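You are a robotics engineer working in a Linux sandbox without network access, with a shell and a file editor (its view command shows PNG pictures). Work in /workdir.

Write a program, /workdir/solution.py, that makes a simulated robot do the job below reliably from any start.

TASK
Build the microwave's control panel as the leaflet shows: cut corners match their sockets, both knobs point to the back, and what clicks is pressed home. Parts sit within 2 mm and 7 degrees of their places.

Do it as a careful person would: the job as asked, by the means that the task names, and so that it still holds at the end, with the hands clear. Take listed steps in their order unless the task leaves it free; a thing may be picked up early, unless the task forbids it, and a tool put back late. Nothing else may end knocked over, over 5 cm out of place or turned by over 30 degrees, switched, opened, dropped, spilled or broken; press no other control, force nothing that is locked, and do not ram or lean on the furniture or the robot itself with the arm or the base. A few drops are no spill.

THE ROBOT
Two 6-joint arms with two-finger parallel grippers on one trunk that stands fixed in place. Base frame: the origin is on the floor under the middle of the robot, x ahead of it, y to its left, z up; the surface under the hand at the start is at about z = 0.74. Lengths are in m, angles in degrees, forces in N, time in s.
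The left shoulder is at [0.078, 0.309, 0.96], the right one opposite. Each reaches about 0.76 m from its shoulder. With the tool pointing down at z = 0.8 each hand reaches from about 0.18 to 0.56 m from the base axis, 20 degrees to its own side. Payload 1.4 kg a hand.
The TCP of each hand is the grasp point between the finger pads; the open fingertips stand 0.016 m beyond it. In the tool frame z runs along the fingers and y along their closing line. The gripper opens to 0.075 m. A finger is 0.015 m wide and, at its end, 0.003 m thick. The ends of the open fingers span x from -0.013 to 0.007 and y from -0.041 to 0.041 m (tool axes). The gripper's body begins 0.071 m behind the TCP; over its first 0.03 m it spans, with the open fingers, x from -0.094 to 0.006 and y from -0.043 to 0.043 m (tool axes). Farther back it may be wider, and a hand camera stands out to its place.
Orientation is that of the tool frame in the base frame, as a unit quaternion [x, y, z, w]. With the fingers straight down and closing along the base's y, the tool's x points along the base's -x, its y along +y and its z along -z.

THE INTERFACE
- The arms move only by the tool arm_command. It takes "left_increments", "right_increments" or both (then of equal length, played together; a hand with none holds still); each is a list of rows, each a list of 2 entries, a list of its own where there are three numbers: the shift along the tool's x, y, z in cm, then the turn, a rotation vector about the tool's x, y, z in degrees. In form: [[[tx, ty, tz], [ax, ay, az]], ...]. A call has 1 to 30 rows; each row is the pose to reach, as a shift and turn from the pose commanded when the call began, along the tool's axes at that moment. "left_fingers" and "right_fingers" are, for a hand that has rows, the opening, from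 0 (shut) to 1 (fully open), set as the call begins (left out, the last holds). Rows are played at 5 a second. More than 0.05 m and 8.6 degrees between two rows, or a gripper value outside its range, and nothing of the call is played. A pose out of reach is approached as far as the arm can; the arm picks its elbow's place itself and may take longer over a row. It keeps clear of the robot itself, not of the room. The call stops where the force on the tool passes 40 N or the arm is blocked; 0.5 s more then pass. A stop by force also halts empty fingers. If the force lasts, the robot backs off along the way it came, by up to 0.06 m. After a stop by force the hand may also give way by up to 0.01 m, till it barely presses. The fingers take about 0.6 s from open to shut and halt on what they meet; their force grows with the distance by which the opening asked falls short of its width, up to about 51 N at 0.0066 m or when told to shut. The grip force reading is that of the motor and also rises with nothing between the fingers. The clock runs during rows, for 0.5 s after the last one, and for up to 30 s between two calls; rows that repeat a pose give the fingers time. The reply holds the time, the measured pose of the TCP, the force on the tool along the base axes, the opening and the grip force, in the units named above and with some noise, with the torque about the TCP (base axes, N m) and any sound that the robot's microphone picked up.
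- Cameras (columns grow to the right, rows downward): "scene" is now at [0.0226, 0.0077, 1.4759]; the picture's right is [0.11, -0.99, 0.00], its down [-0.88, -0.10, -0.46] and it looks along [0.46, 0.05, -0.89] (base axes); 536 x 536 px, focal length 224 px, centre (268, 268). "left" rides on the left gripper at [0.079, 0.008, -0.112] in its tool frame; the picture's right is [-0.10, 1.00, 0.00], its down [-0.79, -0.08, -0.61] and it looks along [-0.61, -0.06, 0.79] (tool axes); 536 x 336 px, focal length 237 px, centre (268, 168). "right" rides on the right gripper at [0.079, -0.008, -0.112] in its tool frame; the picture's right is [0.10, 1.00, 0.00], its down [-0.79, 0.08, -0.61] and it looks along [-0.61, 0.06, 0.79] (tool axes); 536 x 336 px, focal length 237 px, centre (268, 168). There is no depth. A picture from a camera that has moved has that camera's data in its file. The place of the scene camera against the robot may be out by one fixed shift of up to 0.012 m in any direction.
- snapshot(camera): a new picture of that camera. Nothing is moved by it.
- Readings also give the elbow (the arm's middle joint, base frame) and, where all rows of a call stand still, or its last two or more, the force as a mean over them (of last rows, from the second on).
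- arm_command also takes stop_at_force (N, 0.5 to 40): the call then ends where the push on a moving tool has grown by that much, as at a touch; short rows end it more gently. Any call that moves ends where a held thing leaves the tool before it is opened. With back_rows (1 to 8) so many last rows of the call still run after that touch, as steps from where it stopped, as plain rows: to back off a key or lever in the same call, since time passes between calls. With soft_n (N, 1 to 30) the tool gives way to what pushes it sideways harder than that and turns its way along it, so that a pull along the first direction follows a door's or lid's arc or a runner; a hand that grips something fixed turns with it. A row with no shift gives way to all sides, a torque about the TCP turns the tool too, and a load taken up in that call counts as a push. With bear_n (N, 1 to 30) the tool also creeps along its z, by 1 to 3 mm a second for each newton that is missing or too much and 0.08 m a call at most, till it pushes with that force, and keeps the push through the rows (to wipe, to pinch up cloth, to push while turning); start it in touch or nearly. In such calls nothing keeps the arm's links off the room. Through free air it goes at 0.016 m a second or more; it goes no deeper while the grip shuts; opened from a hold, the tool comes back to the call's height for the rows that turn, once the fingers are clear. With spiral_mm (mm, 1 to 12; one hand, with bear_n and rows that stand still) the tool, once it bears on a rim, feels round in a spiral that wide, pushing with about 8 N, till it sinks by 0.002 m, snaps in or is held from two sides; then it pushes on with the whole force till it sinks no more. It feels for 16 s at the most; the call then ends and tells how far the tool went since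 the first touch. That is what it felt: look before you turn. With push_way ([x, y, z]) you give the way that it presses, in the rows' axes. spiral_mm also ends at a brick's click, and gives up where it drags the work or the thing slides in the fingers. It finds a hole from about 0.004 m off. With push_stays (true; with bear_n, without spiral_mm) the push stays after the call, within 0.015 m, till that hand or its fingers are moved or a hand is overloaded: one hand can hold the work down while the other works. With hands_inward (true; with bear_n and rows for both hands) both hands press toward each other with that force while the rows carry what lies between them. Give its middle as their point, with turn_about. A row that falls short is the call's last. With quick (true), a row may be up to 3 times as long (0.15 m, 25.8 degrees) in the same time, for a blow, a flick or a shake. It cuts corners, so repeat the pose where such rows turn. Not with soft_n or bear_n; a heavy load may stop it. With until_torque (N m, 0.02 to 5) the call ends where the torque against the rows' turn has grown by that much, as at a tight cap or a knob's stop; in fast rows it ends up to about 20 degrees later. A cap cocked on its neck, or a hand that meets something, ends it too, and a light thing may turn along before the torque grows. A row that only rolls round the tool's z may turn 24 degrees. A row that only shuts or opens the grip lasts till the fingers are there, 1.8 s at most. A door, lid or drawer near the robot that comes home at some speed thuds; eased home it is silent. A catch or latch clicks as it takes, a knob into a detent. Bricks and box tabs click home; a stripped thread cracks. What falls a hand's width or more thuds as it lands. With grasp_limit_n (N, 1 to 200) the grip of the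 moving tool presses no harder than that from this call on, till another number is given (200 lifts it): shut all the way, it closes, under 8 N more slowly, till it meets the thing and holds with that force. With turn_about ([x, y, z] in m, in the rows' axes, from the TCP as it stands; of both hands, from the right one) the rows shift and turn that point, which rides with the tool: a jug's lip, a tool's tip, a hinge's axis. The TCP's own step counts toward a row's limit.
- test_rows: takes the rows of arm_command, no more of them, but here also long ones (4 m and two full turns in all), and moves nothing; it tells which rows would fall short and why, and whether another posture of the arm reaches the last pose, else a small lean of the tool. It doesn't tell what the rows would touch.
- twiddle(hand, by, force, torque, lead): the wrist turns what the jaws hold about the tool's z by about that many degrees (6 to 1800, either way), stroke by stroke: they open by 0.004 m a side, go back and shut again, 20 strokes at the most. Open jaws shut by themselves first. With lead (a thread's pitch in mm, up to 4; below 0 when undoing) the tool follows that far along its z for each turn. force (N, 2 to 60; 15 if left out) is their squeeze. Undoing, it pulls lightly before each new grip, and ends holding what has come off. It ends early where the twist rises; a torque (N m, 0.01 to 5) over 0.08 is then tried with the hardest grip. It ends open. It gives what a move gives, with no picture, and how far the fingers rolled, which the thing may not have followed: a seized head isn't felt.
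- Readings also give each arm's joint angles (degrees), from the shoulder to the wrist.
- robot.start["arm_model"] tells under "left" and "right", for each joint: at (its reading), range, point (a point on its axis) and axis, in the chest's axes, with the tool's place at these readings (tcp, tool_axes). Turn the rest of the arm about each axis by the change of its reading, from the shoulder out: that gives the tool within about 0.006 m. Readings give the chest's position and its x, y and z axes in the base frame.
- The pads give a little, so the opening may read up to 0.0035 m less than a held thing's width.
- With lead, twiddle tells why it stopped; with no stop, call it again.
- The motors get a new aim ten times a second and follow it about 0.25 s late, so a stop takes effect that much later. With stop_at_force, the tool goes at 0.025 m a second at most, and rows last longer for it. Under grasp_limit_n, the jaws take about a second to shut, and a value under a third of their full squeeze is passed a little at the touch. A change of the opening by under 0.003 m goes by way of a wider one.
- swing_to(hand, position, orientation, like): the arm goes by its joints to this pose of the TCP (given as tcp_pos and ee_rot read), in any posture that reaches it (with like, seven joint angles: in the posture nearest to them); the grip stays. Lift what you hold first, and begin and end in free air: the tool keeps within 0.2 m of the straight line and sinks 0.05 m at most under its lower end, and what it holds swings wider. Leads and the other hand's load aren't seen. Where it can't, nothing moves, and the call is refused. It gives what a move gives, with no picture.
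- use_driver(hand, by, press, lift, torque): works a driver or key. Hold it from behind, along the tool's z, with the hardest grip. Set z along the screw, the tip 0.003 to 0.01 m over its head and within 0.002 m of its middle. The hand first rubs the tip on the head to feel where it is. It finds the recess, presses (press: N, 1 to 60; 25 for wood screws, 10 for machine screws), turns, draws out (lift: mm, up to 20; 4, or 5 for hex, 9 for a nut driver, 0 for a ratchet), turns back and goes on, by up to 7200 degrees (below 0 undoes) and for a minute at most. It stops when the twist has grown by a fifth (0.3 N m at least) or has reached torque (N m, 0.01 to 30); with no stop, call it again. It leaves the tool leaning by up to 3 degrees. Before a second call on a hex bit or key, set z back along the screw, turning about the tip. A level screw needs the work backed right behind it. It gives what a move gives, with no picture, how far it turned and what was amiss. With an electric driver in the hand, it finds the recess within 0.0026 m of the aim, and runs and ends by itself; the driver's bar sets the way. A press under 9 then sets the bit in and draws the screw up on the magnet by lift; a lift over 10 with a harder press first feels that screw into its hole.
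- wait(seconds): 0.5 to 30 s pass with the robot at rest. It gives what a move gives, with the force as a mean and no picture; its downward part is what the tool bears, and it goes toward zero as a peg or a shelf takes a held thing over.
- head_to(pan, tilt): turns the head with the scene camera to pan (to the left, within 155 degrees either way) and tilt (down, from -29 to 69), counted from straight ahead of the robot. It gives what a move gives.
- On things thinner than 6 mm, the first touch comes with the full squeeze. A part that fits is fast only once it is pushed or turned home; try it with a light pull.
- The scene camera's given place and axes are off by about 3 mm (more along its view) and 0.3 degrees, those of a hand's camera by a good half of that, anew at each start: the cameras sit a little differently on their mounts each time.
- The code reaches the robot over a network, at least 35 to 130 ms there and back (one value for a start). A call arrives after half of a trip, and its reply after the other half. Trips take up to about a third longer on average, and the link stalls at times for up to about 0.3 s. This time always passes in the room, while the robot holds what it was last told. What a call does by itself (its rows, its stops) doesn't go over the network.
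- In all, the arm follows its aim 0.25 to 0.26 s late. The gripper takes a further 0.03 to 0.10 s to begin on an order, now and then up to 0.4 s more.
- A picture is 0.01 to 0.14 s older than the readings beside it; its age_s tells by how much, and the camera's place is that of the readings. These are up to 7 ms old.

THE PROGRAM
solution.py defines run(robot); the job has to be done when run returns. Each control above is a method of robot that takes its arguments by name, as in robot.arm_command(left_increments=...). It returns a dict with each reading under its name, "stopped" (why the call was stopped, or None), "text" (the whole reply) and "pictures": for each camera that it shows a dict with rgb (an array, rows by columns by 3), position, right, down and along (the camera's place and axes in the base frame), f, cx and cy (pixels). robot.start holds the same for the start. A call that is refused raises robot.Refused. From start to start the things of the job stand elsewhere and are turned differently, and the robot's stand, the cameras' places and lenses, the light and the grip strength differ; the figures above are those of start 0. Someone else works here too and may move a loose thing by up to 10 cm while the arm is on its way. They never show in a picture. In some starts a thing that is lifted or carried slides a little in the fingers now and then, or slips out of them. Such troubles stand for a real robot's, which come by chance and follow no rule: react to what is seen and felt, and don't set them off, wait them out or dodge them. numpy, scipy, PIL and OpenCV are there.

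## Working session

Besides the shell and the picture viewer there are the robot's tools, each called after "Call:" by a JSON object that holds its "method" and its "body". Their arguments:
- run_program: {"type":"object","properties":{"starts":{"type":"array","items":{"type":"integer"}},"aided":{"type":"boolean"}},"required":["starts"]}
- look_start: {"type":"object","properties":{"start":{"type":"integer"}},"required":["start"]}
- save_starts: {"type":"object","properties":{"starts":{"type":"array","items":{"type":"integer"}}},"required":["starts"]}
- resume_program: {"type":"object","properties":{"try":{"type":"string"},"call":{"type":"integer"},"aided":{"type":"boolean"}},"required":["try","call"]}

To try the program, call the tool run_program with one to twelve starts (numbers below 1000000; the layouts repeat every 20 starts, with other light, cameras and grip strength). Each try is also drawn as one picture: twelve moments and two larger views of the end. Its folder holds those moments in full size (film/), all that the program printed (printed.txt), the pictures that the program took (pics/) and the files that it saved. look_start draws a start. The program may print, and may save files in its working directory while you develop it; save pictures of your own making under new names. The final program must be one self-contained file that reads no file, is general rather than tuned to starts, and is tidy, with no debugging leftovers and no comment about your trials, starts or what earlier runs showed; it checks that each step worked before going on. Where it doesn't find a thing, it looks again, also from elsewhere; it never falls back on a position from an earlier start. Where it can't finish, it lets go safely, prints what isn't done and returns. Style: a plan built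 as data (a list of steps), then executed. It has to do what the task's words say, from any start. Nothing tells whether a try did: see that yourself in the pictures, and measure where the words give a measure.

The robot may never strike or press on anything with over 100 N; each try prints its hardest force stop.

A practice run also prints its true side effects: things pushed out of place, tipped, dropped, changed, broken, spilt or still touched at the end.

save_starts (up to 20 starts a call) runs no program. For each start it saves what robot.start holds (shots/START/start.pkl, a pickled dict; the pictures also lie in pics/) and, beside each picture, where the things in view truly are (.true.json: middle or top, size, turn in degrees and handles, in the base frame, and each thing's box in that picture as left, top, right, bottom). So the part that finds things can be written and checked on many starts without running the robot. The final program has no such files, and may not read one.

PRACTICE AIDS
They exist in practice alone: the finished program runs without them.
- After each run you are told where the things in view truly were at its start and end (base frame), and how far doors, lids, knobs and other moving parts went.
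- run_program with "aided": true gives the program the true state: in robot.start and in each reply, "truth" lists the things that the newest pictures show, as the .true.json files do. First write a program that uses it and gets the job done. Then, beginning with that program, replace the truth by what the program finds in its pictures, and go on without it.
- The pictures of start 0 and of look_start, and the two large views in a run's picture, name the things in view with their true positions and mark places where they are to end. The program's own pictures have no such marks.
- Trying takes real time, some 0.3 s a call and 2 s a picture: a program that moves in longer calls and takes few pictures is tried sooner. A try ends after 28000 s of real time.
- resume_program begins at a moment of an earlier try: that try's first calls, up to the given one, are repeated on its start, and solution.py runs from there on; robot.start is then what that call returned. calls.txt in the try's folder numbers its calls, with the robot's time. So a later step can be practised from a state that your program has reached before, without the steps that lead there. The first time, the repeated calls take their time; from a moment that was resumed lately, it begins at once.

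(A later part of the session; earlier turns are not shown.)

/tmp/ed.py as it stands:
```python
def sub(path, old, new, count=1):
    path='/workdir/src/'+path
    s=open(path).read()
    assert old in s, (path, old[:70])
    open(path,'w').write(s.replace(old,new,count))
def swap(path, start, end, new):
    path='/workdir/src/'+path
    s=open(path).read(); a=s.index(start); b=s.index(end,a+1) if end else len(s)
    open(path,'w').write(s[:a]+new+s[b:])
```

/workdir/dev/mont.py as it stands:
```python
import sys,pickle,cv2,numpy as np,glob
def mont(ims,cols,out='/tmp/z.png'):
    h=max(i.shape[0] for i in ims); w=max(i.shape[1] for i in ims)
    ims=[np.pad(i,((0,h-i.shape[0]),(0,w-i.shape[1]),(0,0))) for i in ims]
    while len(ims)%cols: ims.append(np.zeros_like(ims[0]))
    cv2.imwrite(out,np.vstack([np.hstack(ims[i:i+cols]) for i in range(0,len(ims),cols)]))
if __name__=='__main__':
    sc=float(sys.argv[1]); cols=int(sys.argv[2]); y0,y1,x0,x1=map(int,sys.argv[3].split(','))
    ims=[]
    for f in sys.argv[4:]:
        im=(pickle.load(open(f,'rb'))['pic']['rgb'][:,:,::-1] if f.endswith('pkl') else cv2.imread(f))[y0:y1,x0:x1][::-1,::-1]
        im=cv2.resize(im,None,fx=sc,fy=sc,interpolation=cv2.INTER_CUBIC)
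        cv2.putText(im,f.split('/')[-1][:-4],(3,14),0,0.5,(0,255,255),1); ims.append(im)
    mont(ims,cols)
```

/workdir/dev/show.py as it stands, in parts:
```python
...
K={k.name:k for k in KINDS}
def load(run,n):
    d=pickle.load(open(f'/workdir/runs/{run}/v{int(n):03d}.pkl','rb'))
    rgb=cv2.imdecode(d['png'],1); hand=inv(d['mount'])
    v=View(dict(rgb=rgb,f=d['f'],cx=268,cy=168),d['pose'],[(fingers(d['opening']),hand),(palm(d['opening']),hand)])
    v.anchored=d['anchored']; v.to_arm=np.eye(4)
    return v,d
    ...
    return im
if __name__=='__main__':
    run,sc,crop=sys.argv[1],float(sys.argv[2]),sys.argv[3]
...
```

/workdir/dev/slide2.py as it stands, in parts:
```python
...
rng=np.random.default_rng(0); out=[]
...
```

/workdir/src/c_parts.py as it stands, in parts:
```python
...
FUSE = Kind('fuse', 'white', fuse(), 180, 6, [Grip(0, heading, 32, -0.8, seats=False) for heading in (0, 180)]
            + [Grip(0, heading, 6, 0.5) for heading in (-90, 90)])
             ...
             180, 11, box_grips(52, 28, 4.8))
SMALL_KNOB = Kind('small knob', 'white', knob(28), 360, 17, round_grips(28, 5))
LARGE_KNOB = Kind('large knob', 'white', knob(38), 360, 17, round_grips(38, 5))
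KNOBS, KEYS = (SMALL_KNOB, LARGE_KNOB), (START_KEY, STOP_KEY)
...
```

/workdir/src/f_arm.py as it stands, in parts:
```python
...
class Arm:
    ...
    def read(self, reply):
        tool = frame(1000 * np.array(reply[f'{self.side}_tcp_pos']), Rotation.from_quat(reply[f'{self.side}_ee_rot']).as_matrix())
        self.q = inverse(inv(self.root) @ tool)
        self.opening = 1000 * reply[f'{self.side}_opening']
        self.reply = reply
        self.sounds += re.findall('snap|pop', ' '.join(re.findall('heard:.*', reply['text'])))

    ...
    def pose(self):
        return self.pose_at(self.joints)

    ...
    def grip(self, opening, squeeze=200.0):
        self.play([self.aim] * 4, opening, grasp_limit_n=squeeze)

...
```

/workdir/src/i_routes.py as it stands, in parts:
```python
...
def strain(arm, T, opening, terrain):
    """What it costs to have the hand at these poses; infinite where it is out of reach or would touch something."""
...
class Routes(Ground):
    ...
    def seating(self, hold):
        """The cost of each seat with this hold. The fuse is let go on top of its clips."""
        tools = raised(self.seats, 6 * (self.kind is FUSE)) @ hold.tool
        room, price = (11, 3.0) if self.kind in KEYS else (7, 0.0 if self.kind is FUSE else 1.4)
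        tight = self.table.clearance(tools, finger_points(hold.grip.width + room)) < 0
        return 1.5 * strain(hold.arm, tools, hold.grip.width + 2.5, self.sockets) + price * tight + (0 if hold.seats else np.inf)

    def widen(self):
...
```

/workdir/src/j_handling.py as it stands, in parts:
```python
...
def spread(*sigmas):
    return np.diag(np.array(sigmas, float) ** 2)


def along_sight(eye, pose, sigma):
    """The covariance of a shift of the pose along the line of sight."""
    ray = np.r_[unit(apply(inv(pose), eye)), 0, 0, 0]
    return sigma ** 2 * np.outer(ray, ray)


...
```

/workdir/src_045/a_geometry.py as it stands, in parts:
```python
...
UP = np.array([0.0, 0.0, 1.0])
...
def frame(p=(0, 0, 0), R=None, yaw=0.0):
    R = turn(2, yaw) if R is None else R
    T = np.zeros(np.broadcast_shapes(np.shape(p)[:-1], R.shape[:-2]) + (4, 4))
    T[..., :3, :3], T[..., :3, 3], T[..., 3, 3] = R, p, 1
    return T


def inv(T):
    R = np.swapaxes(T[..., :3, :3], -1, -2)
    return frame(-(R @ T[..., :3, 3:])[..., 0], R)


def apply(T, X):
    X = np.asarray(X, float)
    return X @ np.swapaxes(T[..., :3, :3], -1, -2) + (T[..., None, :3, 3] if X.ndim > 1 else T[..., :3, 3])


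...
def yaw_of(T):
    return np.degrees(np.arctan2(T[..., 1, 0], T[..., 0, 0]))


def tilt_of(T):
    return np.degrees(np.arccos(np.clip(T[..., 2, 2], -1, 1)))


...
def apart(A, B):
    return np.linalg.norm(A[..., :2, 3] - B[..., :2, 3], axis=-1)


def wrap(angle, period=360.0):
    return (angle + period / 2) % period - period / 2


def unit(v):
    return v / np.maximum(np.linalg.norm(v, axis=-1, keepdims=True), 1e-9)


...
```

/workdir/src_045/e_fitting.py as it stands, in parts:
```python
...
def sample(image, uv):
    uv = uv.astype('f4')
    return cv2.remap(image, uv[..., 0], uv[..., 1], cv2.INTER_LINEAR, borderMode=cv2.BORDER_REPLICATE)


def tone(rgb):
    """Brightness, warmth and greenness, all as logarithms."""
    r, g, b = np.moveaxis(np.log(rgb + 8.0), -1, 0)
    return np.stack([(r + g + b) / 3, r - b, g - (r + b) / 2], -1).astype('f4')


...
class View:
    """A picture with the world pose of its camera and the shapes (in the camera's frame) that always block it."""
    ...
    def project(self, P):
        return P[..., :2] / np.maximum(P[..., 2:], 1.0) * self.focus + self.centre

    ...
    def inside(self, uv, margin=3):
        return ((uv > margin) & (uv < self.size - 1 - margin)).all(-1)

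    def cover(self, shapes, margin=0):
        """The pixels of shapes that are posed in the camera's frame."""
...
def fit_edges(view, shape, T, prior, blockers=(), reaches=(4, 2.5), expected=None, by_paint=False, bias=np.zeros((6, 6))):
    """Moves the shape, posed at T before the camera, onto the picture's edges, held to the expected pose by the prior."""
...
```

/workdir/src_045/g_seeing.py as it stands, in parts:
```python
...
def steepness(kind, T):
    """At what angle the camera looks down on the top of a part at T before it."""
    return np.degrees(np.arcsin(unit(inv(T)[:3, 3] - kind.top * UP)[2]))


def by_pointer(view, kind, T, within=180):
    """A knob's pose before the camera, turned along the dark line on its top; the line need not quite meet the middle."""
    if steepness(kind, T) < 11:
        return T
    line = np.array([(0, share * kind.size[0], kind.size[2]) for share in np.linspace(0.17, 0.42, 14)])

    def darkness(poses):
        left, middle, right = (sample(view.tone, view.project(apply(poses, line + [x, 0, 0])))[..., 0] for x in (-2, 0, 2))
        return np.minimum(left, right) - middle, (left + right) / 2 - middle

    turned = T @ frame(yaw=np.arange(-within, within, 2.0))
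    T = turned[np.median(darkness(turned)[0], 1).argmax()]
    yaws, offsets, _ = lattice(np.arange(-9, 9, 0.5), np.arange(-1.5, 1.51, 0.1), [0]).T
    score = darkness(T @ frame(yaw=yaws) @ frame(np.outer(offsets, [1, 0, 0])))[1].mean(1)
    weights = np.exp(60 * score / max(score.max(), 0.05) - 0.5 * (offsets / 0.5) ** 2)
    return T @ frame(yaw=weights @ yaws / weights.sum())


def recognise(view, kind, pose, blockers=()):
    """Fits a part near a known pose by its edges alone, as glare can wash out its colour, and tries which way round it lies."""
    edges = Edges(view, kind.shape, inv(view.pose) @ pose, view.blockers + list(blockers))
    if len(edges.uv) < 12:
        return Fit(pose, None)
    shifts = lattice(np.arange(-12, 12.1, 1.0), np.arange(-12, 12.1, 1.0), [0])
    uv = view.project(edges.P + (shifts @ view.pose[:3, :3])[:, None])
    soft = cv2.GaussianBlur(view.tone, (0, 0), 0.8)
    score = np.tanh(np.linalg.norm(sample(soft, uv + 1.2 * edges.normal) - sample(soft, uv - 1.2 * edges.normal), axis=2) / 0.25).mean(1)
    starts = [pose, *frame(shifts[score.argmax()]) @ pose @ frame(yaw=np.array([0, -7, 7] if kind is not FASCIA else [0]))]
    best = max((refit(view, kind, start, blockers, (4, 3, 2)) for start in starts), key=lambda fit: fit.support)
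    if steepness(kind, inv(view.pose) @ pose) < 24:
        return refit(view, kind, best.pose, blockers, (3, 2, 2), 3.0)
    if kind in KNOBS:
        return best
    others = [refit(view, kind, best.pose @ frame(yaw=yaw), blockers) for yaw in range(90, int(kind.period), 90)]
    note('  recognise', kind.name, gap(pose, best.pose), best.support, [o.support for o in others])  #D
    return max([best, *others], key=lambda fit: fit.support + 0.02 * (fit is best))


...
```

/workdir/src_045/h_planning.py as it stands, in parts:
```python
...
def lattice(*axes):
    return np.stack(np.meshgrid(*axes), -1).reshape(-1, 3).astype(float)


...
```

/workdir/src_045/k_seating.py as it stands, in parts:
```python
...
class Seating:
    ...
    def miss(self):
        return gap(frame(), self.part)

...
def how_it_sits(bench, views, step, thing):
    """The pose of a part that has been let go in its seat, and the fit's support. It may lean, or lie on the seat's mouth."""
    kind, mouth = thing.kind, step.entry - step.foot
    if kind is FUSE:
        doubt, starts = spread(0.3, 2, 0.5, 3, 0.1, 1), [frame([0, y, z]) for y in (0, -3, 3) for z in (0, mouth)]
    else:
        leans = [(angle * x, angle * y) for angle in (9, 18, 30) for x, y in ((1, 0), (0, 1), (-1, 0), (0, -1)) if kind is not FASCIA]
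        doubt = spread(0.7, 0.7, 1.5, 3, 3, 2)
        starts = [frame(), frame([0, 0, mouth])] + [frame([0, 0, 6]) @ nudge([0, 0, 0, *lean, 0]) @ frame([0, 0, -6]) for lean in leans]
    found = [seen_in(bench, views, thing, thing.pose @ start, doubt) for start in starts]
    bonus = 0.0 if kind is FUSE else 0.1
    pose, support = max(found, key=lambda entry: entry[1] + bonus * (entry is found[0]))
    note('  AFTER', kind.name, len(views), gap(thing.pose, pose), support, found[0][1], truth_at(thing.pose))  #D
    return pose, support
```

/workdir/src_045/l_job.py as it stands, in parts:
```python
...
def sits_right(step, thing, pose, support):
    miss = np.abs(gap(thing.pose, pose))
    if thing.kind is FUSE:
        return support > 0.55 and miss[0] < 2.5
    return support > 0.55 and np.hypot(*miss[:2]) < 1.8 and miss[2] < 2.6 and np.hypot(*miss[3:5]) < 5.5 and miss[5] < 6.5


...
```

View /tmp/z.png

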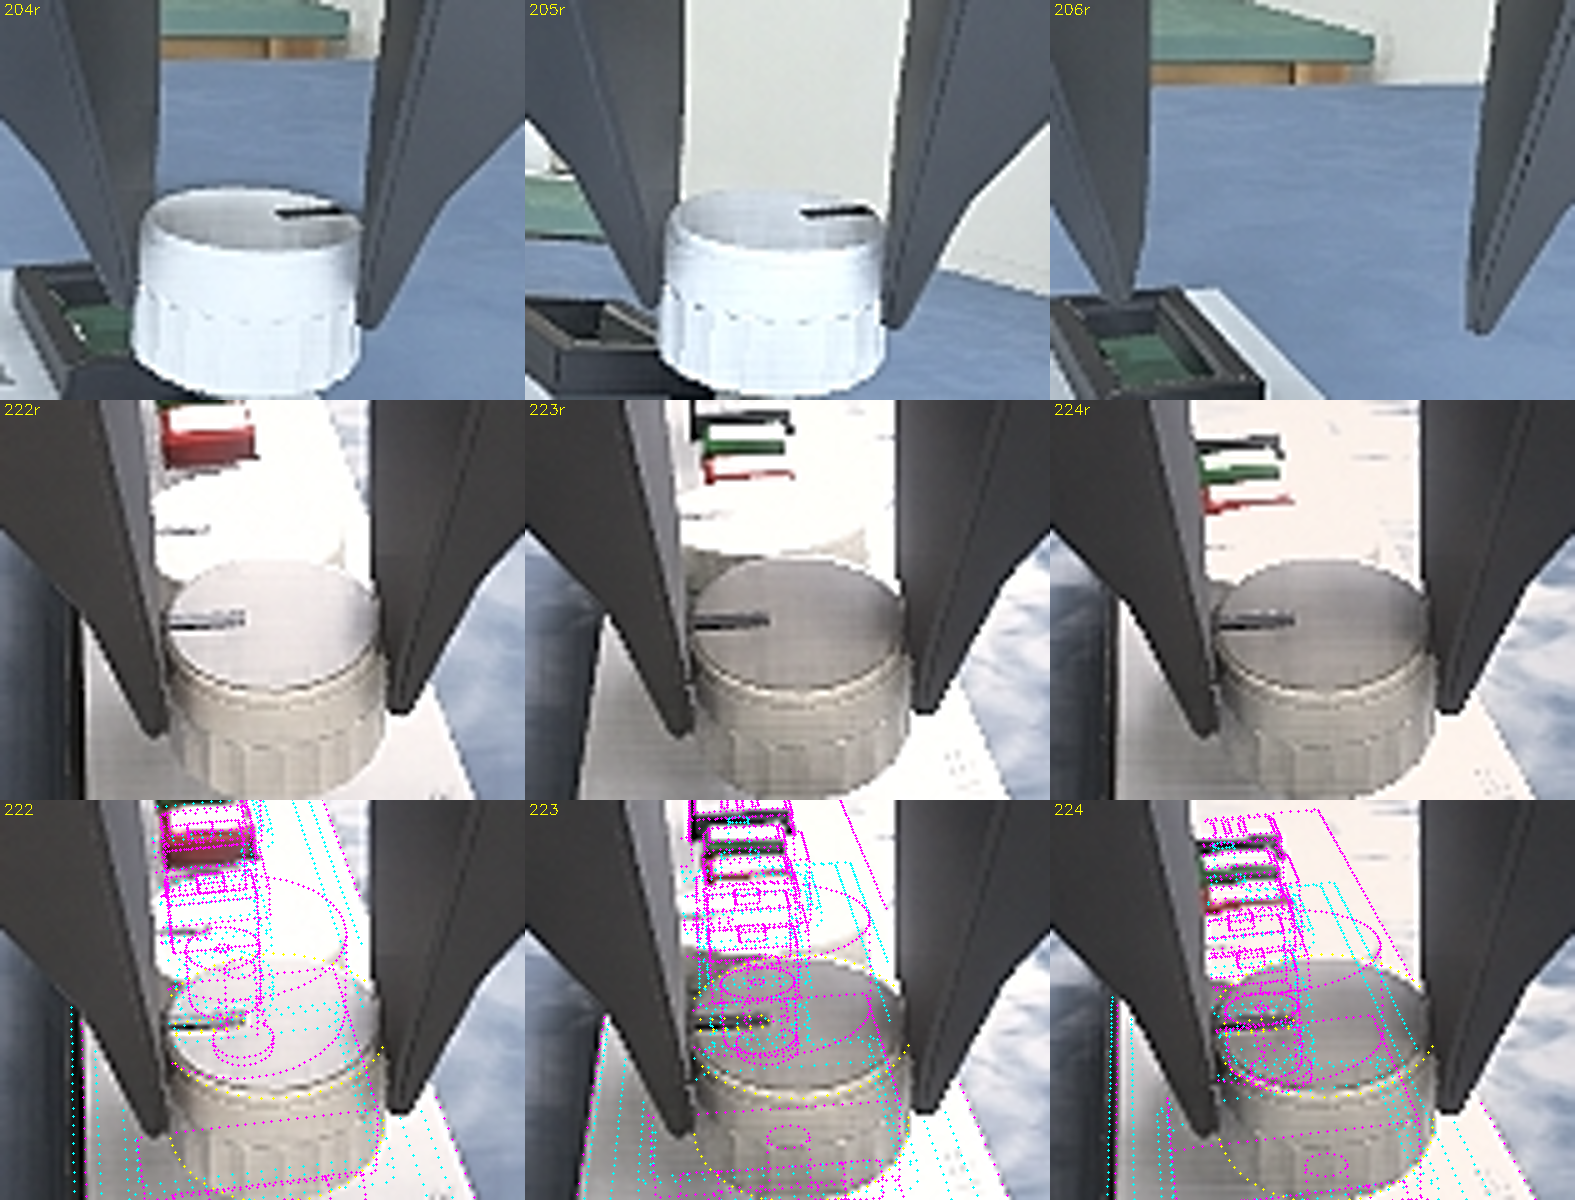

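```bash
cd /workdir && cat > dev/ptr.py <<'E'
"""collect knob views with truth -> /tmp/ptr.pk"""
import sys,os,glob,pickle
sys.path[:0]=['/workdir','/workdir/dev']
from show import *
os.chdir('/tmp'); out=[]
for r in sorted(sum((glob.glob(f'/workdir/runs/{p}_*') for p in ('029','030','034','040','044')),[])):
    run=r.split('/')[-1]
    for f in sorted(glob.glob(r+'/v*.pkl')):
        d=pickle.load(open(f,'rb'))
        if 'things' not in d or not d['truth']: continue
        for t in d['truth']:
            if 'knob' not in t['name'] or t['tilt']>3: continue
            k=K[t['name']]; c=np.array(t['centre'])*1000-[0,0,740]
            if np.linalg.norm(c-d['pose'][:3,3])>215: continue
            held=bool(d['held']) and d['held'][0]==k.name
            cand=[(T,fit) for n,T,fit in d['things'] if n==k.name and apart(T,frame(c))<12]
            if held: T,fit=d['pose']@inv(d['mount'])@d['held'][1],False
            elif cand: T,fit=cand[0]
            else: continue
            T=T@frame(yaw=wrap(t['yaw']-yaw_of(T)))
            out.append(dict(run=run,n=int(f[-7:-4]),kind=k.name,T=T,held=held,fitted=fit,yaw=t['yaw']))
pickle.dump(out,open('/tmp/ptr.pk','wb')); print(len(out),sum(o['held'] for o in out),sum(o['fitted'] for o in out),[o['yaw'] for o in out[:10]])
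E
python3 dev/ptr.py; sed -n 1,97p src/g_seeing.py | grep -n "def steepness" -A8; cat src/e_fitting.py | sed -n 1,75p
```

```text
2124 244 207 [-98.0, -98.0, -98.0, -98.0, -98.0, -98.0, -98.0, -98.0, -98.0, -98.0]
93:def steepness(kind, T):
94-    """At what angle the camera looks down on the top of a part at T before it."""
95-    return np.degrees(np.arcsin(unit(inv(T)[:3, 3] - kind.top * UP)[2]))
96-
97-
# ---------------------------------------------------------------- fitting shapes to pictures


def sample(image, uv):
    uv = uv.astype('f4')
    return cv2.remap(image, uv[..., 0], uv[..., 1], cv2.INTER_LINEAR, borderMode=cv2.BORDER_REPLICATE)


def tone(rgb):
    """Brightness, warmth and greenness, all as logarithms."""
    r, g, b = np.moveaxis(np.log(rgb + 8.0), -1, 0)
    return np.stack([(r + g + b) / 3, r - b, g - (r + b) / 2], -1).astype('f4')


def knowledge(*sigmas):
    return np.diag(np.array(sigmas, float) ** -2)


class View:
    """A picture with the world pose of its camera and the shapes (in the camera's frame) that always block it."""

    def __init__(self, picture, pose, blockers=()):
        self.rgb = np.asarray(picture['rgb'])[:, :, :3].astype('f4')
        self.focus, self.centre = picture['f'], np.array([picture['cx'], picture['cy']]) - 0.5
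        self.size = np.array(self.rgb.shape[1::-1])
        self.tone = tone(self.rgb)
        self.pose, self.blockers = pose, list(blockers)

    def project(self, P):
        return P[..., :2] / np.maximum(P[..., 2:], 1.0) * self.focus + self.centre

    def pixel(self, X):
        return self.project(apply(inv(self.pose), X))

    def grid(self):
        return np.stack(np.meshgrid(*(np.arange(n, dtype='f4') for n in self.size)), -1)

    def rays(self, uv):
        return np.concatenate([(uv - self.centre) / self.focus, np.ones_like(uv[..., :1])], -1)

    def ground(self, uv, height):
        """Where the rays through these pixels come down to that height."""
        rays = self.rays(np.asarray(uv, float)) @ self.pose[:3, :3].T
        return self.pose[:3, 3] + rays * (height - self.pose[2, 3]) / np.minimum(rays[..., 2:], -1e-3)

    def inside(self, uv, margin=3):
        return ((uv > margin) & (uv < self.size - 1 - margin)).all(-1)

    def cover(self, shapes, margin=0):
        """The pixels of shapes that are posed in the camera's frame."""
        mask = np.zeros(self.rgb.shape[:2], 'u1')
        for shape, T in shapes:
            for low, high, _ in shape.solids:
                P = apply(T, np.vstack([low, high]))
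                if P[:, 2].max() > 10:
                    uv = self.project(np.c_[P[:, :2], np.maximum(P[:, 2], 10)])
                    cv2.fillConvexPoly(mask, cv2.convexHull(np.round(uv * 8).astype('i4')), 1, shift=3)
        return cv2.dilate(mask, np.ones((2 * margin + 1,) * 2, 'u1')) > 0


class Edges:
    """The edge points that a view shows of a shape at T before the camera, and how they move with a nudge of T."""

    def __init__(self, view, shape, T, blockers=(), margin=3):
        eye = inv(T)[:3, 3] - shape.points
        a, b = (eye * shape.face_a).sum(1) > 0, (eye * shape.face_b).sum(1) > 0
        P = apply(T, shape.points)
        uv = view.project(P)
        normal = unit(view.project(P + shape.tangents @ T[:3, :3].T) - uv)[:, ::-1] * [1, -1]
        index = np.flatnonzero(np.where(shape.rounded, a != b, a | b) & (P[:, 2] > 20) & view.inside(uv, margin))
        index = index[shape.cast(T, view.rays(uv[index]))[0] > P[index, 2] - 0.4]
        for other, pose in blockers:
            near = view.project(apply(pose, other.corners))
            suspect = index[((uv[index] > near.min(0) - 3) & (uv[index] < near.max(0) + 3)).all(1)]
            for side in (-2, 2) if len(suspect) else ():
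```

```bash
cd /workdir && cat > dev/ptr2.py <<'E'
import sys,os,glob,pickle
sys.path[:0]=['/workdir','/workdir/dev']
from show import *
os.chdir('/tmp'); S=pickle.load(open('/tmp/ptr.pk','rb')); rng=np.random.default_rng(0)
S=[s for s in S if s['held'] or s['fitted']]+[s for s in S if not(s['held'] or s['fitted'])][::4]
out=[]
for s in S:
    v,d=load(s['run'],s['n']); k=K[s['kind']]
    T=s['T']@frame(yaw=rng.uniform(-4,4)); C=inv(v.pose)@T
    uv=v.project(apply(C,[0,0,17]))
    if not v.inside(uv,30): continue
    doubt=spread(0.5,0.5,0.5,1,1,3) if s['held'] else spread(0.7,0.7,1.5,3,3,2) if s['fitted'] else spread(2,2,1.5,1,1,3)
    fit=fit_edges(v,k.shape,C,np.linalg.inv(doubt),(),bias=along_sight(v.pose[:3,3],T,2.5*C[2,3]**2/(v.focus*k.size[0]))+spread(0.05,0.05,0.05,0.5,0.5,0.1))
    if not fit.support>0.6: continue
    if v.cover(v.blockers)[tuple(np.round(v.project(apply(fit.pose,[0,0.3*k.size[0],17]))).astype(int)[::-1])]: continue
    u0,v0=(np.round(uv).astype(int)-60).clip(0,None)
    w=View(dict(rgb=v.rgb[v0:v0+120,u0:u0+120],f=v.focus,cx=268-u0,cy=168-v0),v.pose); 
    out.append(dict(s,rgb=w.rgb.astype('u1'),f=v.focus,cx=268-u0,cy=168-v0,cam=v.pose,C=fit.pose))
pickle.dump(out,open('/tmp/ptr2.pk','wb')); print(len(out))
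E
python3 dev/ptr2.py; cat > dev/ptr3.py <<'E'
import sys,os,glob,pickle
sys.path[:0]=['/workdir','/workdir/dev']
from show import *
S=pickle.load(open('/tmp/ptr2.pk','rb'))
for s in S:
    s['view']=View(s,s['cam']); s['k']=K[s['kind']]
    s['true']=s['C']@frame(yaw=wrap(s['yaw']-yaw_of(s['cam']@s['C'])))
    eye=inv(s['true'])[:3,3]-17*UP
    s['head']=np.degrees(np.arctan2(eye[0],-eye[1])); s['phi']=np.degrees(np.arcsin(unit(eye)[2])); s['dist']=np.linalg.norm(eye)
    s['cls']='held' if s['held'] else 'fitted' if s['fitted'] else 'loose'
def table(f):
    e=np.array([wrap(yaw_of(s['cam']@f(s['view'],s['k'],s['C']))-s['yaw']) for s in S])
    for kind in ('small knob','large knob'):
        for cls in ('held','fitted','loose'):
            row=[]
            for lo,hi in ((0,20),(20,45),(45,135),(135,181)):
                for p0,p1 in ((11,24),(24,90)):
                    m=np.array([s['kind']==kind and s['cls']==cls and lo<=abs(s['head'])<hi and p0<=s['phi']<p1 for s in S])
                    row.append('%3d %.1f/%.0f'%(m.sum(),np.sqrt(np.mean(e[m].clip(-10,10)**2)),np.abs(e[m]).max()) if m.any() else ' '*9)
            print(kind[:5],cls[:4],' | '.join(row))
    print('all rms %.2f'%np.sqrt(np.mean(e[[s['phi']>11 for s in S]].clip(-10,10)**2)))
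    return e
if __name__=='__main__':
    table(lambda v,k,C:by_pointer(v,k,C,24))
    ims=[]
    for kind in ('small knob','large knob'):
      for lo,hi in ((-25,25),(45,135),(-135,-45),(150,210)):
        acc=[]
        for s in S:
            if s['kind']==kind and s['phi']>30 and s['dist']<175 and (lo<=s['head']<hi or lo<=s['head']+360<hi):
                T=by_pointer(s['view'],s['k'],s['C'],24); g=np.arange(-20,20,0.1)
                P=np.stack([*np.meshgrid(g,-g),np.full((400,400),17.3)],-1)
                im=sample(s['view'].rgb.mean(2),s['view'].project(apply(T,P))); acc.append(im/np.median(im[150:250,150:250]))
        im=cv2.cvtColor((np.mean(acc,0)*190).clip(0,255).astype('u1'),cv2.COLOR_GRAY2BGR) if acc else np.zeros((400,400,3),'u1')
        cv2.circle(im,(200,200),int(K[kind].size[0]*5),(0,0,255)); cv2.circle(im,(200,200),2,(0,0,255)); cv2.putText(im,f'{lo} {len(acc)}',(3,14),0,0.5,(0,0,255),1); ims.append(im)
    mont(ims,4)
E
python3 dev/ptr3.py
```

```text
519
small held   3 1.5/2 |  18 2.4/6 |  13 2.6/5 |  13 1.7/3 |  13 3.9/7 |  56 1.9/4 |           |  15 1.7/3
small fitt   1 2.0/2 |  23 1.8/4 |   4 3.3/5 |  19 1.2/3 |  16 3.5/7 |  54 2.0/6 |           |          
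small loos           |   3 1.6/2 |   3 2.7/4 |   9 1.4/3 |   4 2.0/3 |  20 1.3/3 |           |   3 1.1/2
large held           |  12 0.9/2 |   9 3.3/5 |  56 1.5/3 |   1 2.7/3 |  26 1.3/2 |           |   6 1.4/2
large fitt   1 0.5/1 |  16 1.1/2 |           |  21 1.0/2 |           |  23 2.1/5 |           |          
large loos   3 0.9/1 |  10 1.9/4 |           |   9 1.0/2 |   3 2.4/3 |  25 2.1/6 |           |   2 0.8/1
all rms 1.95
```

View /tmp/z.png

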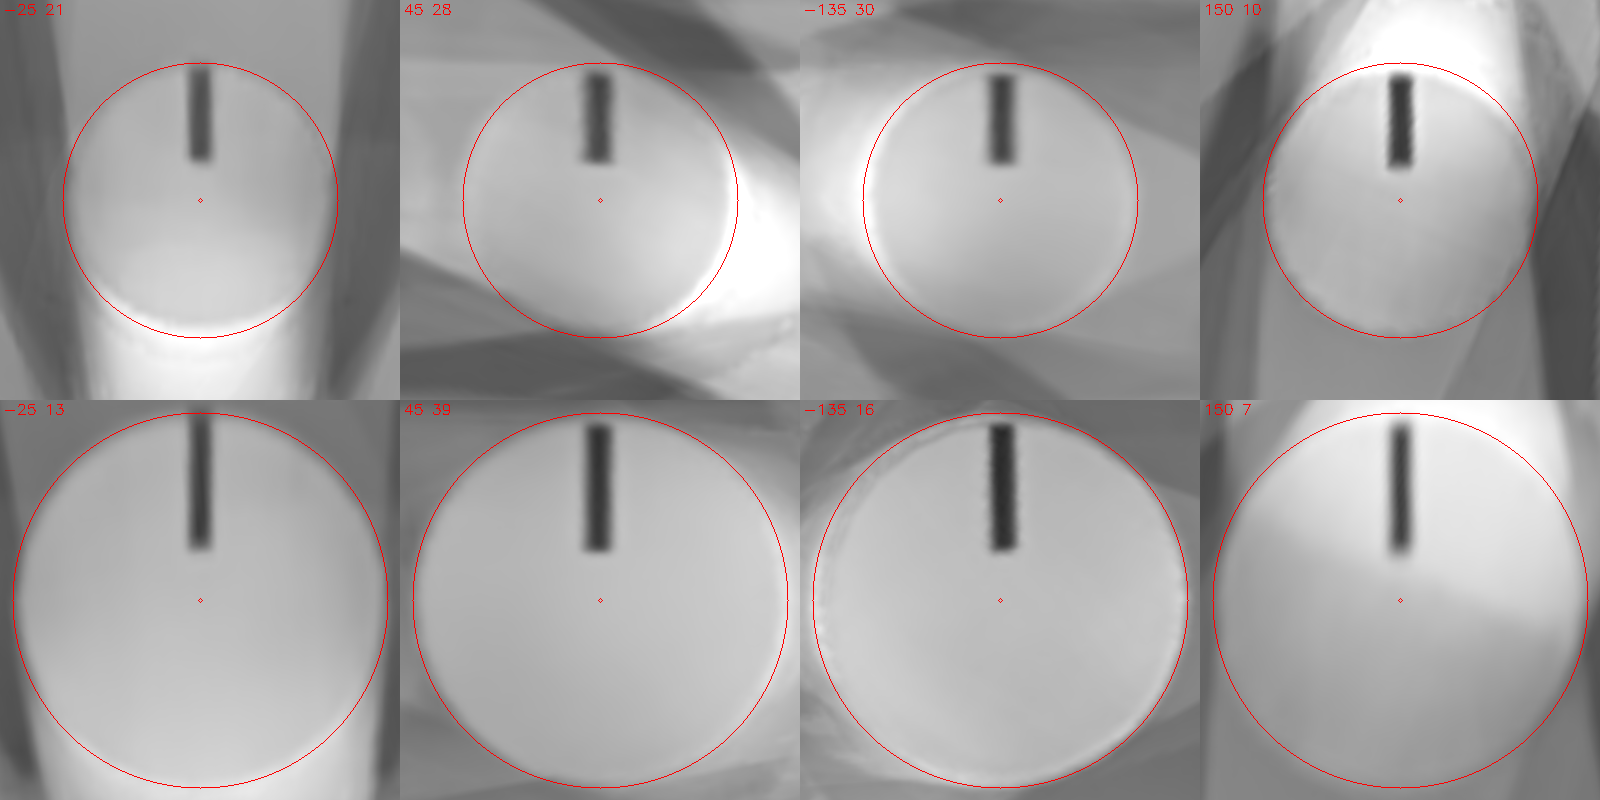

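```bash
cd /workdir && cat > dev/ptr4.py <<'E'
from ptr3 import *
def make(lo=0.18,hi=0.42,half=3.0,w0=3.0,w1=0.6,lin=True,height=17.3,cut=0.2,base=3.0):
    def f(view,kind,T):
        if steepness(kind,T)<11: return T
        line = np.array([(0, share * kind.size[0], kind.size[2]) for share in np.linspace(0.17, 0.42, 14)])
        turned = T @ frame(yaw=np.arange(-24, 24, 2.0))
        left, middle, right = (sample(view.tone, view.project(apply(turned, line + [x, 0, 0])))[..., 0] for x in (-2, 0, 2))
        T = turned[np.median(np.minimum(left, right) - middle, 1).argmax()]
        across,along=np.linspace(-half,half,25),kind.size[0]*np.linspace(lo,hi,16)
        img=view.rgb.mean(2) if lin else view.tone[...,0]
        for _ in range(3):
            strip=sample(img,view.project(apply(T,lattice(across,along,[height]))).reshape(len(along),-1,2))
            dark=np.minimum(strip[:,:3].mean(1),strip[:,-3:].mean(1))[:,None]-strip if base==0 else np.linspace(strip[:,:3].mean(1),strip[:,-3:].mean(1),len(across)).T-strip
            dark=np.maximum(0,dark-cut*dark.max(1,keepdims=True))+1e-6
            x=dark@across/dark.sum(1)
            eye=unit(inv(T)[:3,3]-17*UP)
            pull=w0/(1+(w1*eye[0]/eye[2])**2)
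            slope=np.polyfit(np.r_[0,along],np.r_[0,x],1,w=np.r_[pull,np.ones(len(x))])[0]
            T=T@frame(yaw=-np.degrees(np.arctan(slope)).clip(-8,8))
        return T
    return f
def rms(f):
    e=np.array([wrap(yaw_of(s['cam']@f(s['view'],s['k'],s['C']))-s['yaw']) for s in S if s['phi']>11])
    return '%.2f  med %.2f  >4: %d'%(np.sqrt(np.mean(e.clip(-10,10)**2)),np.median(abs(e)),(abs(e)>4).sum())
if __name__=='__main__':
    table(make())
    for kw in (dict(w0=0.01),dict(w0=1),dict(w0=10),dict(w1=0),dict(w1=2),dict(w1=5),dict(lin=False),dict(half=2.5),dict(half=3.6),dict(cut=0),dict(cut=0.4),dict(base=0),dict(height=17.0),dict(height=17.6),dict(hi=0.39),dict(hi=0.44),dict(lo=0.21)):
        print(kw,rms(make(**kw)))
E
python3 dev/ptr4.py
```

```text
small held   3 1.8/3 |  18 1.0/2 |  13 2.3/4 |  13 2.3/4 |  13 3.5/5 |  56 2.3/5 |           |  15 1.3/2
small fitt   1 0.1/0 |  23 1.6/4 |   4 3.2/4 |  19 1.3/3 |  16 3.3/11 |  54 2.7/6 |           |          
small loos           |   3 1.3/2 |   3 2.5/3 |   9 2.5/5 |   4 2.6/4 |  20 1.9/4 |           |   3 1.2/1
large held           |  12 0.7/2 |   9 3.5/5 |  56 1.8/4 |   1 2.8/3 |  26 1.6/3 |           |   6 1.2/2
large fitt   1 0.0/0 |  16 1.2/3 |           |  21 1.1/2 |           |  23 2.7/6 |           |          
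large loos   3 2.2/3 |  10 1.2/2 |           |   9 1.0/2 |   3 2.4/3 |  25 2.7/7 |           |   2 0.4/1
all rms 2.14
{'w0': 0.01} 2.24  med 1.18  >4: 42
{'w0': 1} 2.08  med 1.11  >4: 36
{'w0': 10} 2.36  med 1.35  >4: 51
{'w1': 0} 2.33  med 1.29  >4: 51
{'w1': 2} 2.22  med 1.10  >4: 43
{'w1': 5} 2.21  med 1.12  >4: 41
{'lin': False} 2.12  med 1.22  >4: 35
{'half': 2.5} 2.16  med 1.25  >4: 46
{'half': 3.6} 2.13  med 1.23  >4: 40
{'cut': 0} 2.14  med 1.21  >4: 43
{'cut': 0.4} 2.13  med 1.23  >4: 41
{'base': 0} 2.15  med 1.21  >4: 38
{'height': 17.0} 2.82  med 1.90  >4: 84
{'height': 17.6} 2.28  med 1.28  >4: 41
{'hi': 0.39} 2.26  med 1.28  >4: 49
{'hi': 0.44} 2.16  med 1.23  >4: 40
{'lo': 0.21} 2.16  med 1.26  >4: 45
```

```bash
cd /workdir && cat > dev/ptr5.py <<'E'
from ptr4 import *
def lev(f):
    def g(v,k,C):
        W=v.pose@C; top=apply(W,[0,0,17]); L=frame(top-17*UP,yaw=yaw_of(W))
        return f(v,k,inv(v.pose)@L)
    return g
for name,f in (('dir',make(w0=0.01)),('pos',make(w0=100,w1=0)),('old',lambda v,k,C:by_pointer(v,k,C,24))):
  for l in (0,1):
    e=np.array([wrap(yaw_of(s['cam']@(lev(f) if l else f)(s['view'],s['k'],s['C']))-s['yaw']) for s in S])
    for cls in ('held','fitted','loose'):
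        row=[]
        for lo,hi in ((-135,-45),(-45,-15),(-15,15),(15,45),(45,135)):
            m=np.array([s['cls']==cls and lo<=s['head']<hi and s['phi']>20 and (not l or tilt_of(s['cam']@s['C'])<3 or cls!='held') for s in S])
            row.append('%3d %+.1f±%.1f'%(m.sum(),e[m].mean(),e[m].std()) if m.any() else ' '*12)
        print(name,l,cls[:4],' | '.join(row))
E
python3 dev/ptr5.py
```

```text
dir 0 held  27 -0.5±3.0 |  17 -1.7±1.7 |  33 +0.1±1.5 |  65 +1.1±1.6 |  63 +0.8±2.0
dir 0 fitt   7 +0.1±0.9 |  18 -0.5±0.9 |  35 +0.1±1.2 |  31 +0.9±1.5 |  73 +0.3±2.3
dir 0 loos  27 -0.6±1.1 |   2 +0.5±0.3 |  13 +0.1±1.6 |  18 +0.7±1.5 |  23 -0.6±1.5
dir 1 held  27 -1.0±3.0 |  16 -1.1±1.8 |  32 +0.1±1.6 |  63 +0.6±1.4 |  58 +0.3±1.9
dir 1 fitt   7 -0.7±1.3 |  18 -0.5±0.9 |  35 +0.1±1.2 |  31 +0.6±1.2 |  73 +1.1±2.0
dir 1 loos  27 -0.9±1.1 |   2 +0.3±0.4 |  13 +0.2±1.6 |  18 +0.5±1.4 |  23 -0.7±1.2
pos 0 held  27 -0.9±1.9 |  17 -1.6±2.2 |  33 +0.2±1.0 |  65 +1.4±1.4 |  63 +1.6±1.9
pos 0 fitt   7 +2.7±2.4 |  18 +0.1±1.2 |  35 +0.8±1.3 |  31 +0.3±1.6 |  73 -0.9±3.0
pos 0 loos  27 -2.2±2.2 |   2 +3.3±2.6 |  13 -0.0±1.3 |  18 +0.2±1.7 |  23 +0.4±1.8
pos 1 held  27 -1.4±1.9 |  16 -1.1±2.5 |  32 +0.1±1.0 |  63 +0.8±1.2 |  58 +1.4±1.9
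pos 1 fitt   7 +1.6±2.4 |  18 +0.1±1.2 |  35 +0.8±1.2 |  31 +0.1±1.3 |  73 +0.1±2.5
pos 1 loos  27 -2.5±2.2 |   2 +3.1±2.7 |  13 +0.0±1.2 |  18 +0.0±1.6 |  23 +0.3±1.4
old 0 held  27 -0.0±1.8 |  17 -1.3±1.6 |  33 +0.3±1.9 |  65 +1.0±1.4 |  63 +0.8±1.7
old 0 fitt   7 +1.2±1.3 |  18 -0.2±0.8 |  35 +0.5±1.5 |  31 +0.8±1.4 |  73 -0.3±2.0
old 0 loos  27 -1.2±1.7 |   2 +1.6±1.2 |  13 +0.4±1.8 |  18 +0.4±1.4 |  23 -0.3±1.5
old 1 held  27 -0.5±1.8 |  16 -0.9±1.8 |  32 +0.3±1.8 |  63 +0.4±1.2 |  58 +0.4±1.8
old 1 fitt   7 +0.2±1.7 |  18 -0.2±0.8 |  35 +0.6±1.4 |  31 +0.5±1.1 |  73 +0.7±1.6
old 1 loos  27 -1.5±1.7 |   2 +1.4±1.3 |  13 +0.4±1.7 |  18 +0.2±1.2 |  23 -0.4±1.1
```

```bash
cd /workdir && python3 - <<'E'
import sys; sys.path.insert(0,'/workdir/dev')
from ed import *
swap('g_seeing.py','def by_pointer(','def recognise(','''def crosswise(eye):
    """How much a knob's pointer is foreshortened across its width for an eye at that place in the knob's frame."""
    return abs(eye[0]) / max(eye[2] - SMALL_KNOB.top, 1)


def by_pointer(view, kind, T, within=180):
    """A knob's pose before the camera, turned along the dark bar on its top. The bar aims at the middle, as far as that can be told."""
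    if steepness(kind, T) < 11:
        return T
    across, along = np.linspace(-3, 3, 25), kind.size[0] * np.linspace(0.18, 0.43, 16)
    strip = lattice(across, along, [kind.size[2] + 0.1])

    def light(poses):
        return sample(view.tone, view.project(apply(poses, strip)))[..., 0].reshape(len(poses), len(along), -1)

    turned = T @ frame(yaw=np.arange(-within, within, 2.0))
    left, middle, right = np.moveaxis(light(turned)[..., [4, 12, 20]], -1, 0)
    T = turned[np.median(np.minimum(left, right) - middle, 1).argmax()]
    for _ in range(3):
        rows = light(T[None])[0]
        dark = np.linspace(rows[:, :3].mean(1), rows[:, -3:].mean(1), len(across)).T - rows
        dark = np.maximum(1e-6, dark - 0.2 * dark.max(1, keepdims=True))
        weights = np.r_[3 / (1 + crosswise(inv(T)[:3, 3]) ** 2), np.ones(len(along))]
        slope = np.polyfit(np.r_[0, along], np.r_[0, dark @ across / dark.sum(1)], 1, w=weights)[0]
        T = T @ frame(yaw=-np.degrees(np.arctan(slope)).clip(-8, 8))
    return T


''')
sub('i_routes.py','''        """The cost of each seat with this hold. The fuse is let go on top of its clips."""''','''        """The cost of each seat with this hold. The fuse is let go on top of its clips, and a knob's pointer should be easy to read."""''')
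sub('i_routes.py','''        return 1.5 * strain(hold.arm, tools, hold.grip.width + 2.5, self.sockets) + price * tight + (0 if hold.seats else np.inf)
''','''        vague = 0.45 * crosswise((hold.tool @ hold.arm.given_mount)[:3, 3]) ** 2 * (self.kind in KNOBS)
        return 1.5 * strain(hold.arm, tools, hold.grip.width + 2.5, self.sockets) + price * tight + (vague if hold.seats else np.inf)
''')
sub('k_seating.py','''    kind, mouth = thing.kind, step.entry - step.foot
    if kind is FUSE:
''','''    kind, mouth = thing.kind, step.entry - step.foot
    views = sorted(views, key=lambda view: -crosswise((inv(thing.pose) @ view.pose)[:3, 3]))
    if kind is FUSE:
''')
sub('l_job.py','''    return support > 0.55 and np.hypot(*miss[:2]) < 1.8 and miss[2] < 2.6 and np.hypot(*miss[3:5]) < 5.5 and miss[5] < 6.5
''','''    turned = miss[5] > (5.5 if thing.kind in KNOBS else 6.5)
    return support > 0.55 and np.hypot(*miss[:2]) < 1.8 and miss[2] < 2.6 and np.hypot(*miss[3:5]) < 5.5 and not turned
''')
E
./build.sh dev/x_full.py; grep -n "by_pointer" src/*.py; cat > dev/ptr6.py <<'E'
from ptr3 import *
table(lambda v,k,C:by_pointer(v,k,C,24))
rng=np.random.default_rng(0)
table(lambda v,k,C:by_pointer(v,k,C@frame(yaw=rng.uniform(0,360)),180))
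E
python3 dev/ptr6.py; grep -n "def apply" -A6 src/a_geometry.py
```

```text
src/g_seeing.py:87:        fit = fit_edges(view, kind.shape, by_pointer(view, kind, fit.pose), prior, blockers, reaches)
src/g_seeing.py:88:        fit.pose = by_pointer(view, kind, fit.pose, 10)
src/g_seeing.py:103:def by_pointer(view, kind, T, within=180):
src/j_handling.py:136:        fit.pose = by_pointer(view, kind, fit.pose, 24)
small held   3 1.7/3 |  18 1.2/3 |  13 4.2/7 |  13 2.2/4 |  13 3.4/6 |  56 2.1/6 |           |  15 1.4/2
small fitt   1 0.1/0 |  23 1.6/4 |   4 2.8/4 |  19 1.2/3 |  16 5.7/17 |  54 2.4/6 |           |          
small loos           |   3 1.4/2 |   3 2.0/3 |   9 2.2/5 |   4 2.6/4 |  20 1.7/4 |           |   3 1.4/2
large held           |  12 0.7/1 |   9 2.9/4 |  56 1.5/4 |   1 2.1/2 |  26 1.1/2 |           |   6 1.5/2
large fitt   1 0.3/0 |  16 1.2/3 |           |  21 0.9/2 |           |  23 2.2/5 |           |          
large loos   3 2.1/3 |  10 1.1/2 |           |   9 1.1/2 |   3 1.3/2 |  25 2.4/6 |           |   2 0.7/1
all rms 2.18
small held   3 1.7/3 |  18 1.2/3 |  13 4.2/7 |  13 2.2/4 |  13 3.4/6 |  56 2.1/6 |           |  15 1.4/2
small fitt   1 0.1/0 |  23 1.6/4 |   4 2.8/4 |  19 1.2/3 |  16 5.7/16 |  54 2.4/6 |           |          
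small loos           |   3 1.4/2 |   3 2.0/3 |   9 2.2/5 |   4 3.0/5 |  20 1.7/4 |           |   3 1.4/2
large held           |  12 0.7/1 |   9 2.9/4 |  56 1.5/4 |   1 2.1/2 |  26 1.1/2 |           |   6 1.5/2
large fitt   1 0.4/0 |  16 1.2/3 |           |  21 0.9/2 |           |  23 2.2/5 |           |          
large loos   3 2.1/3 |  10 1.1/2 |           |   9 1.1/2 |   3 1.3/2 |  25 2.4/6 |           |   2 0.7/1
all rms 2.19
50:def apply(T, X):
51-    X = np.asarray(X, float)
52-    return X @ np.swapaxes(T[..., :3, :3], -1, -2) + (T[..., None, :3, 3] if X.ndim > 1 else T[..., :3, 3])
53-
54-
55-def nudge(d):
56-    """The pose for a shift and a rotation vector."""
```

```bash
cd /workdir && cat > dev/ptr7.py <<'E'
from ptr3 import *
def make(inner=(0,),outer=2.0,s0=0.5,s1=0.0,beta=60,dz=0.0,lo=0.17,hi=0.42,lin=False):
    def f(view,kind,T,within=24):
        if steepness(kind, T) < 11: return T
        line = np.array([(0, share * kind.size[0], kind.size[2]+dz) for share in np.linspace(lo, hi, 14)])
        def at(poses,x): return sample(view.tone, view.project(apply(poses, line + [x, 0, 0])))[..., 0]
        turned = T @ frame(yaw=np.arange(-within, within, 2.0))
        T = turned[np.median(np.minimum(at(turned,-2),at(turned,2))-at(turned,0), 1).argmax()]
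        yaws, offsets, _ = lattice(np.arange(-9, 9, 0.5), np.arange(-1.5, 1.51, 0.1), [0]).T
        P=T @ frame(yaw=yaws) @ frame(np.outer(offsets, [1, 0, 0]))
        score = ((at(P,-outer)+at(P,outer))/2-np.mean([at(P,x) for x in inner],0)).mean(1)
        weights = np.exp(beta * score / max(score.max(), 0.05) - 0.5 * (offsets / (s0+s1*crosswise(inv(T)[:3,3]))) ** 2)
        return T @ frame(yaw=weights @ yaws / weights.sum())
    return f
S[:]=[s for s in S if s['phi']>11]
easy=np.array([crosswise(inv(s['C'])[:3,3])<1.1 for s in S])
def rms(f):
    e=np.array([wrap(yaw_of(s['cam']@f(s['view'],s['k'],s['C']))-s['yaw']) for s in S]).clip(-10,10)
    return 'all %.2f >4: %d | easy %.2f max %.1f'%(np.sqrt(np.mean(e**2)),(abs(e)>4).sum(),np.sqrt(np.mean(e[easy]**2)),abs(e[easy]).max())
if __name__=='__main__':
    print(easy.sum(),len(S),'centroid',rms(lambda v,k,C:by_pointer(v,k,C,24)))
    b=dict(inner=(-0.7,0,0.7),outer=1.7,s0=0.15,s1=0.25)
    for kw in ({},dict(s0=0.15,s1=0.25),b,b|dict(beta=30),b|dict(beta=120),b|dict(s1=0.1),b|dict(s1=0.5),b|dict(s0=0.3),b|dict(dz=0.15),b|dict(outer=2),b|dict(outer=1.5),b|dict(lo=0.16,hi=0.45)):
        print(kw,rms(make(**kw)),flush=True)
E
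python3 dev/ptr7.py
```

```text
284 513 centroid all 2.18 >4: 38 | easy 1.66 max 6.2
{} all 1.95 >4: 26 | easy 1.61 max 5.9
{'s0': 0.15, 's1': 0.25} all 1.96 >4: 29 | easy 1.63 max 6.5
{'inner': (-0.7, 0, 0.7), 'outer': 1.7, 's0': 0.15, 's1': 0.25} all 1.95 >4: 30 | easy 1.48 max 5.5
{'inner': (-0.7, 0, 0.7), 'outer': 1.7, 's0': 0.15, 's1': 0.25, 'beta': 30} all 2.01 >4: 33 | easy 1.60 max 5.7
{'inner': (-0.7, 0, 0.7), 'outer': 1.7, 's0': 0.15, 's1': 0.25, 'beta': 120} all 1.98 >4: 29 | easy 1.40 max 5.4
{'inner': (-0.7, 0, 0.7), 'outer': 1.7, 's0': 0.15, 's1': 0.1} all 2.00 >4: 32 | easy 1.60 max 5.8
{'inner': (-0.7, 0, 0.7), 'outer': 1.7, 's0': 0.15, 's1': 0.5} all 1.98 >4: 32 | easy 1.39 max 5.3
{'inner': (-0.7, 0, 0.7), 'outer': 1.7, 's0': 0.3, 's1': 0.25} all 1.95 >4: 28 | easy 1.38 max 5.3
{'inner': (-0.7, 0, 0.7), 'outer': 1.7, 's0': 0.15, 's1': 0.25, 'dz': 0.15} all 2.05 >4: 33 | easy 1.45 max 5.2
{'inner': (-0.7, 0, 0.7), 'outer': 2, 's0': 0.15, 's1': 0.25} all 1.98 >4: 33 | easy 1.54 max 5.5
{'inner': (-0.7, 0, 0.7), 'outer': 1.5, 's0': 0.15, 's1': 0.25} all 1.94 >4: 32 | easy 1.46 max 5.4
{'inner': (-0.7, 0, 0.7), 'outer': 1.7, 's0': 0.15, 's1': 0.25, 'lo': 0.16, 'hi': 0.45} all 2.01 >4: 34 | easy 1.46 max 5.1
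```

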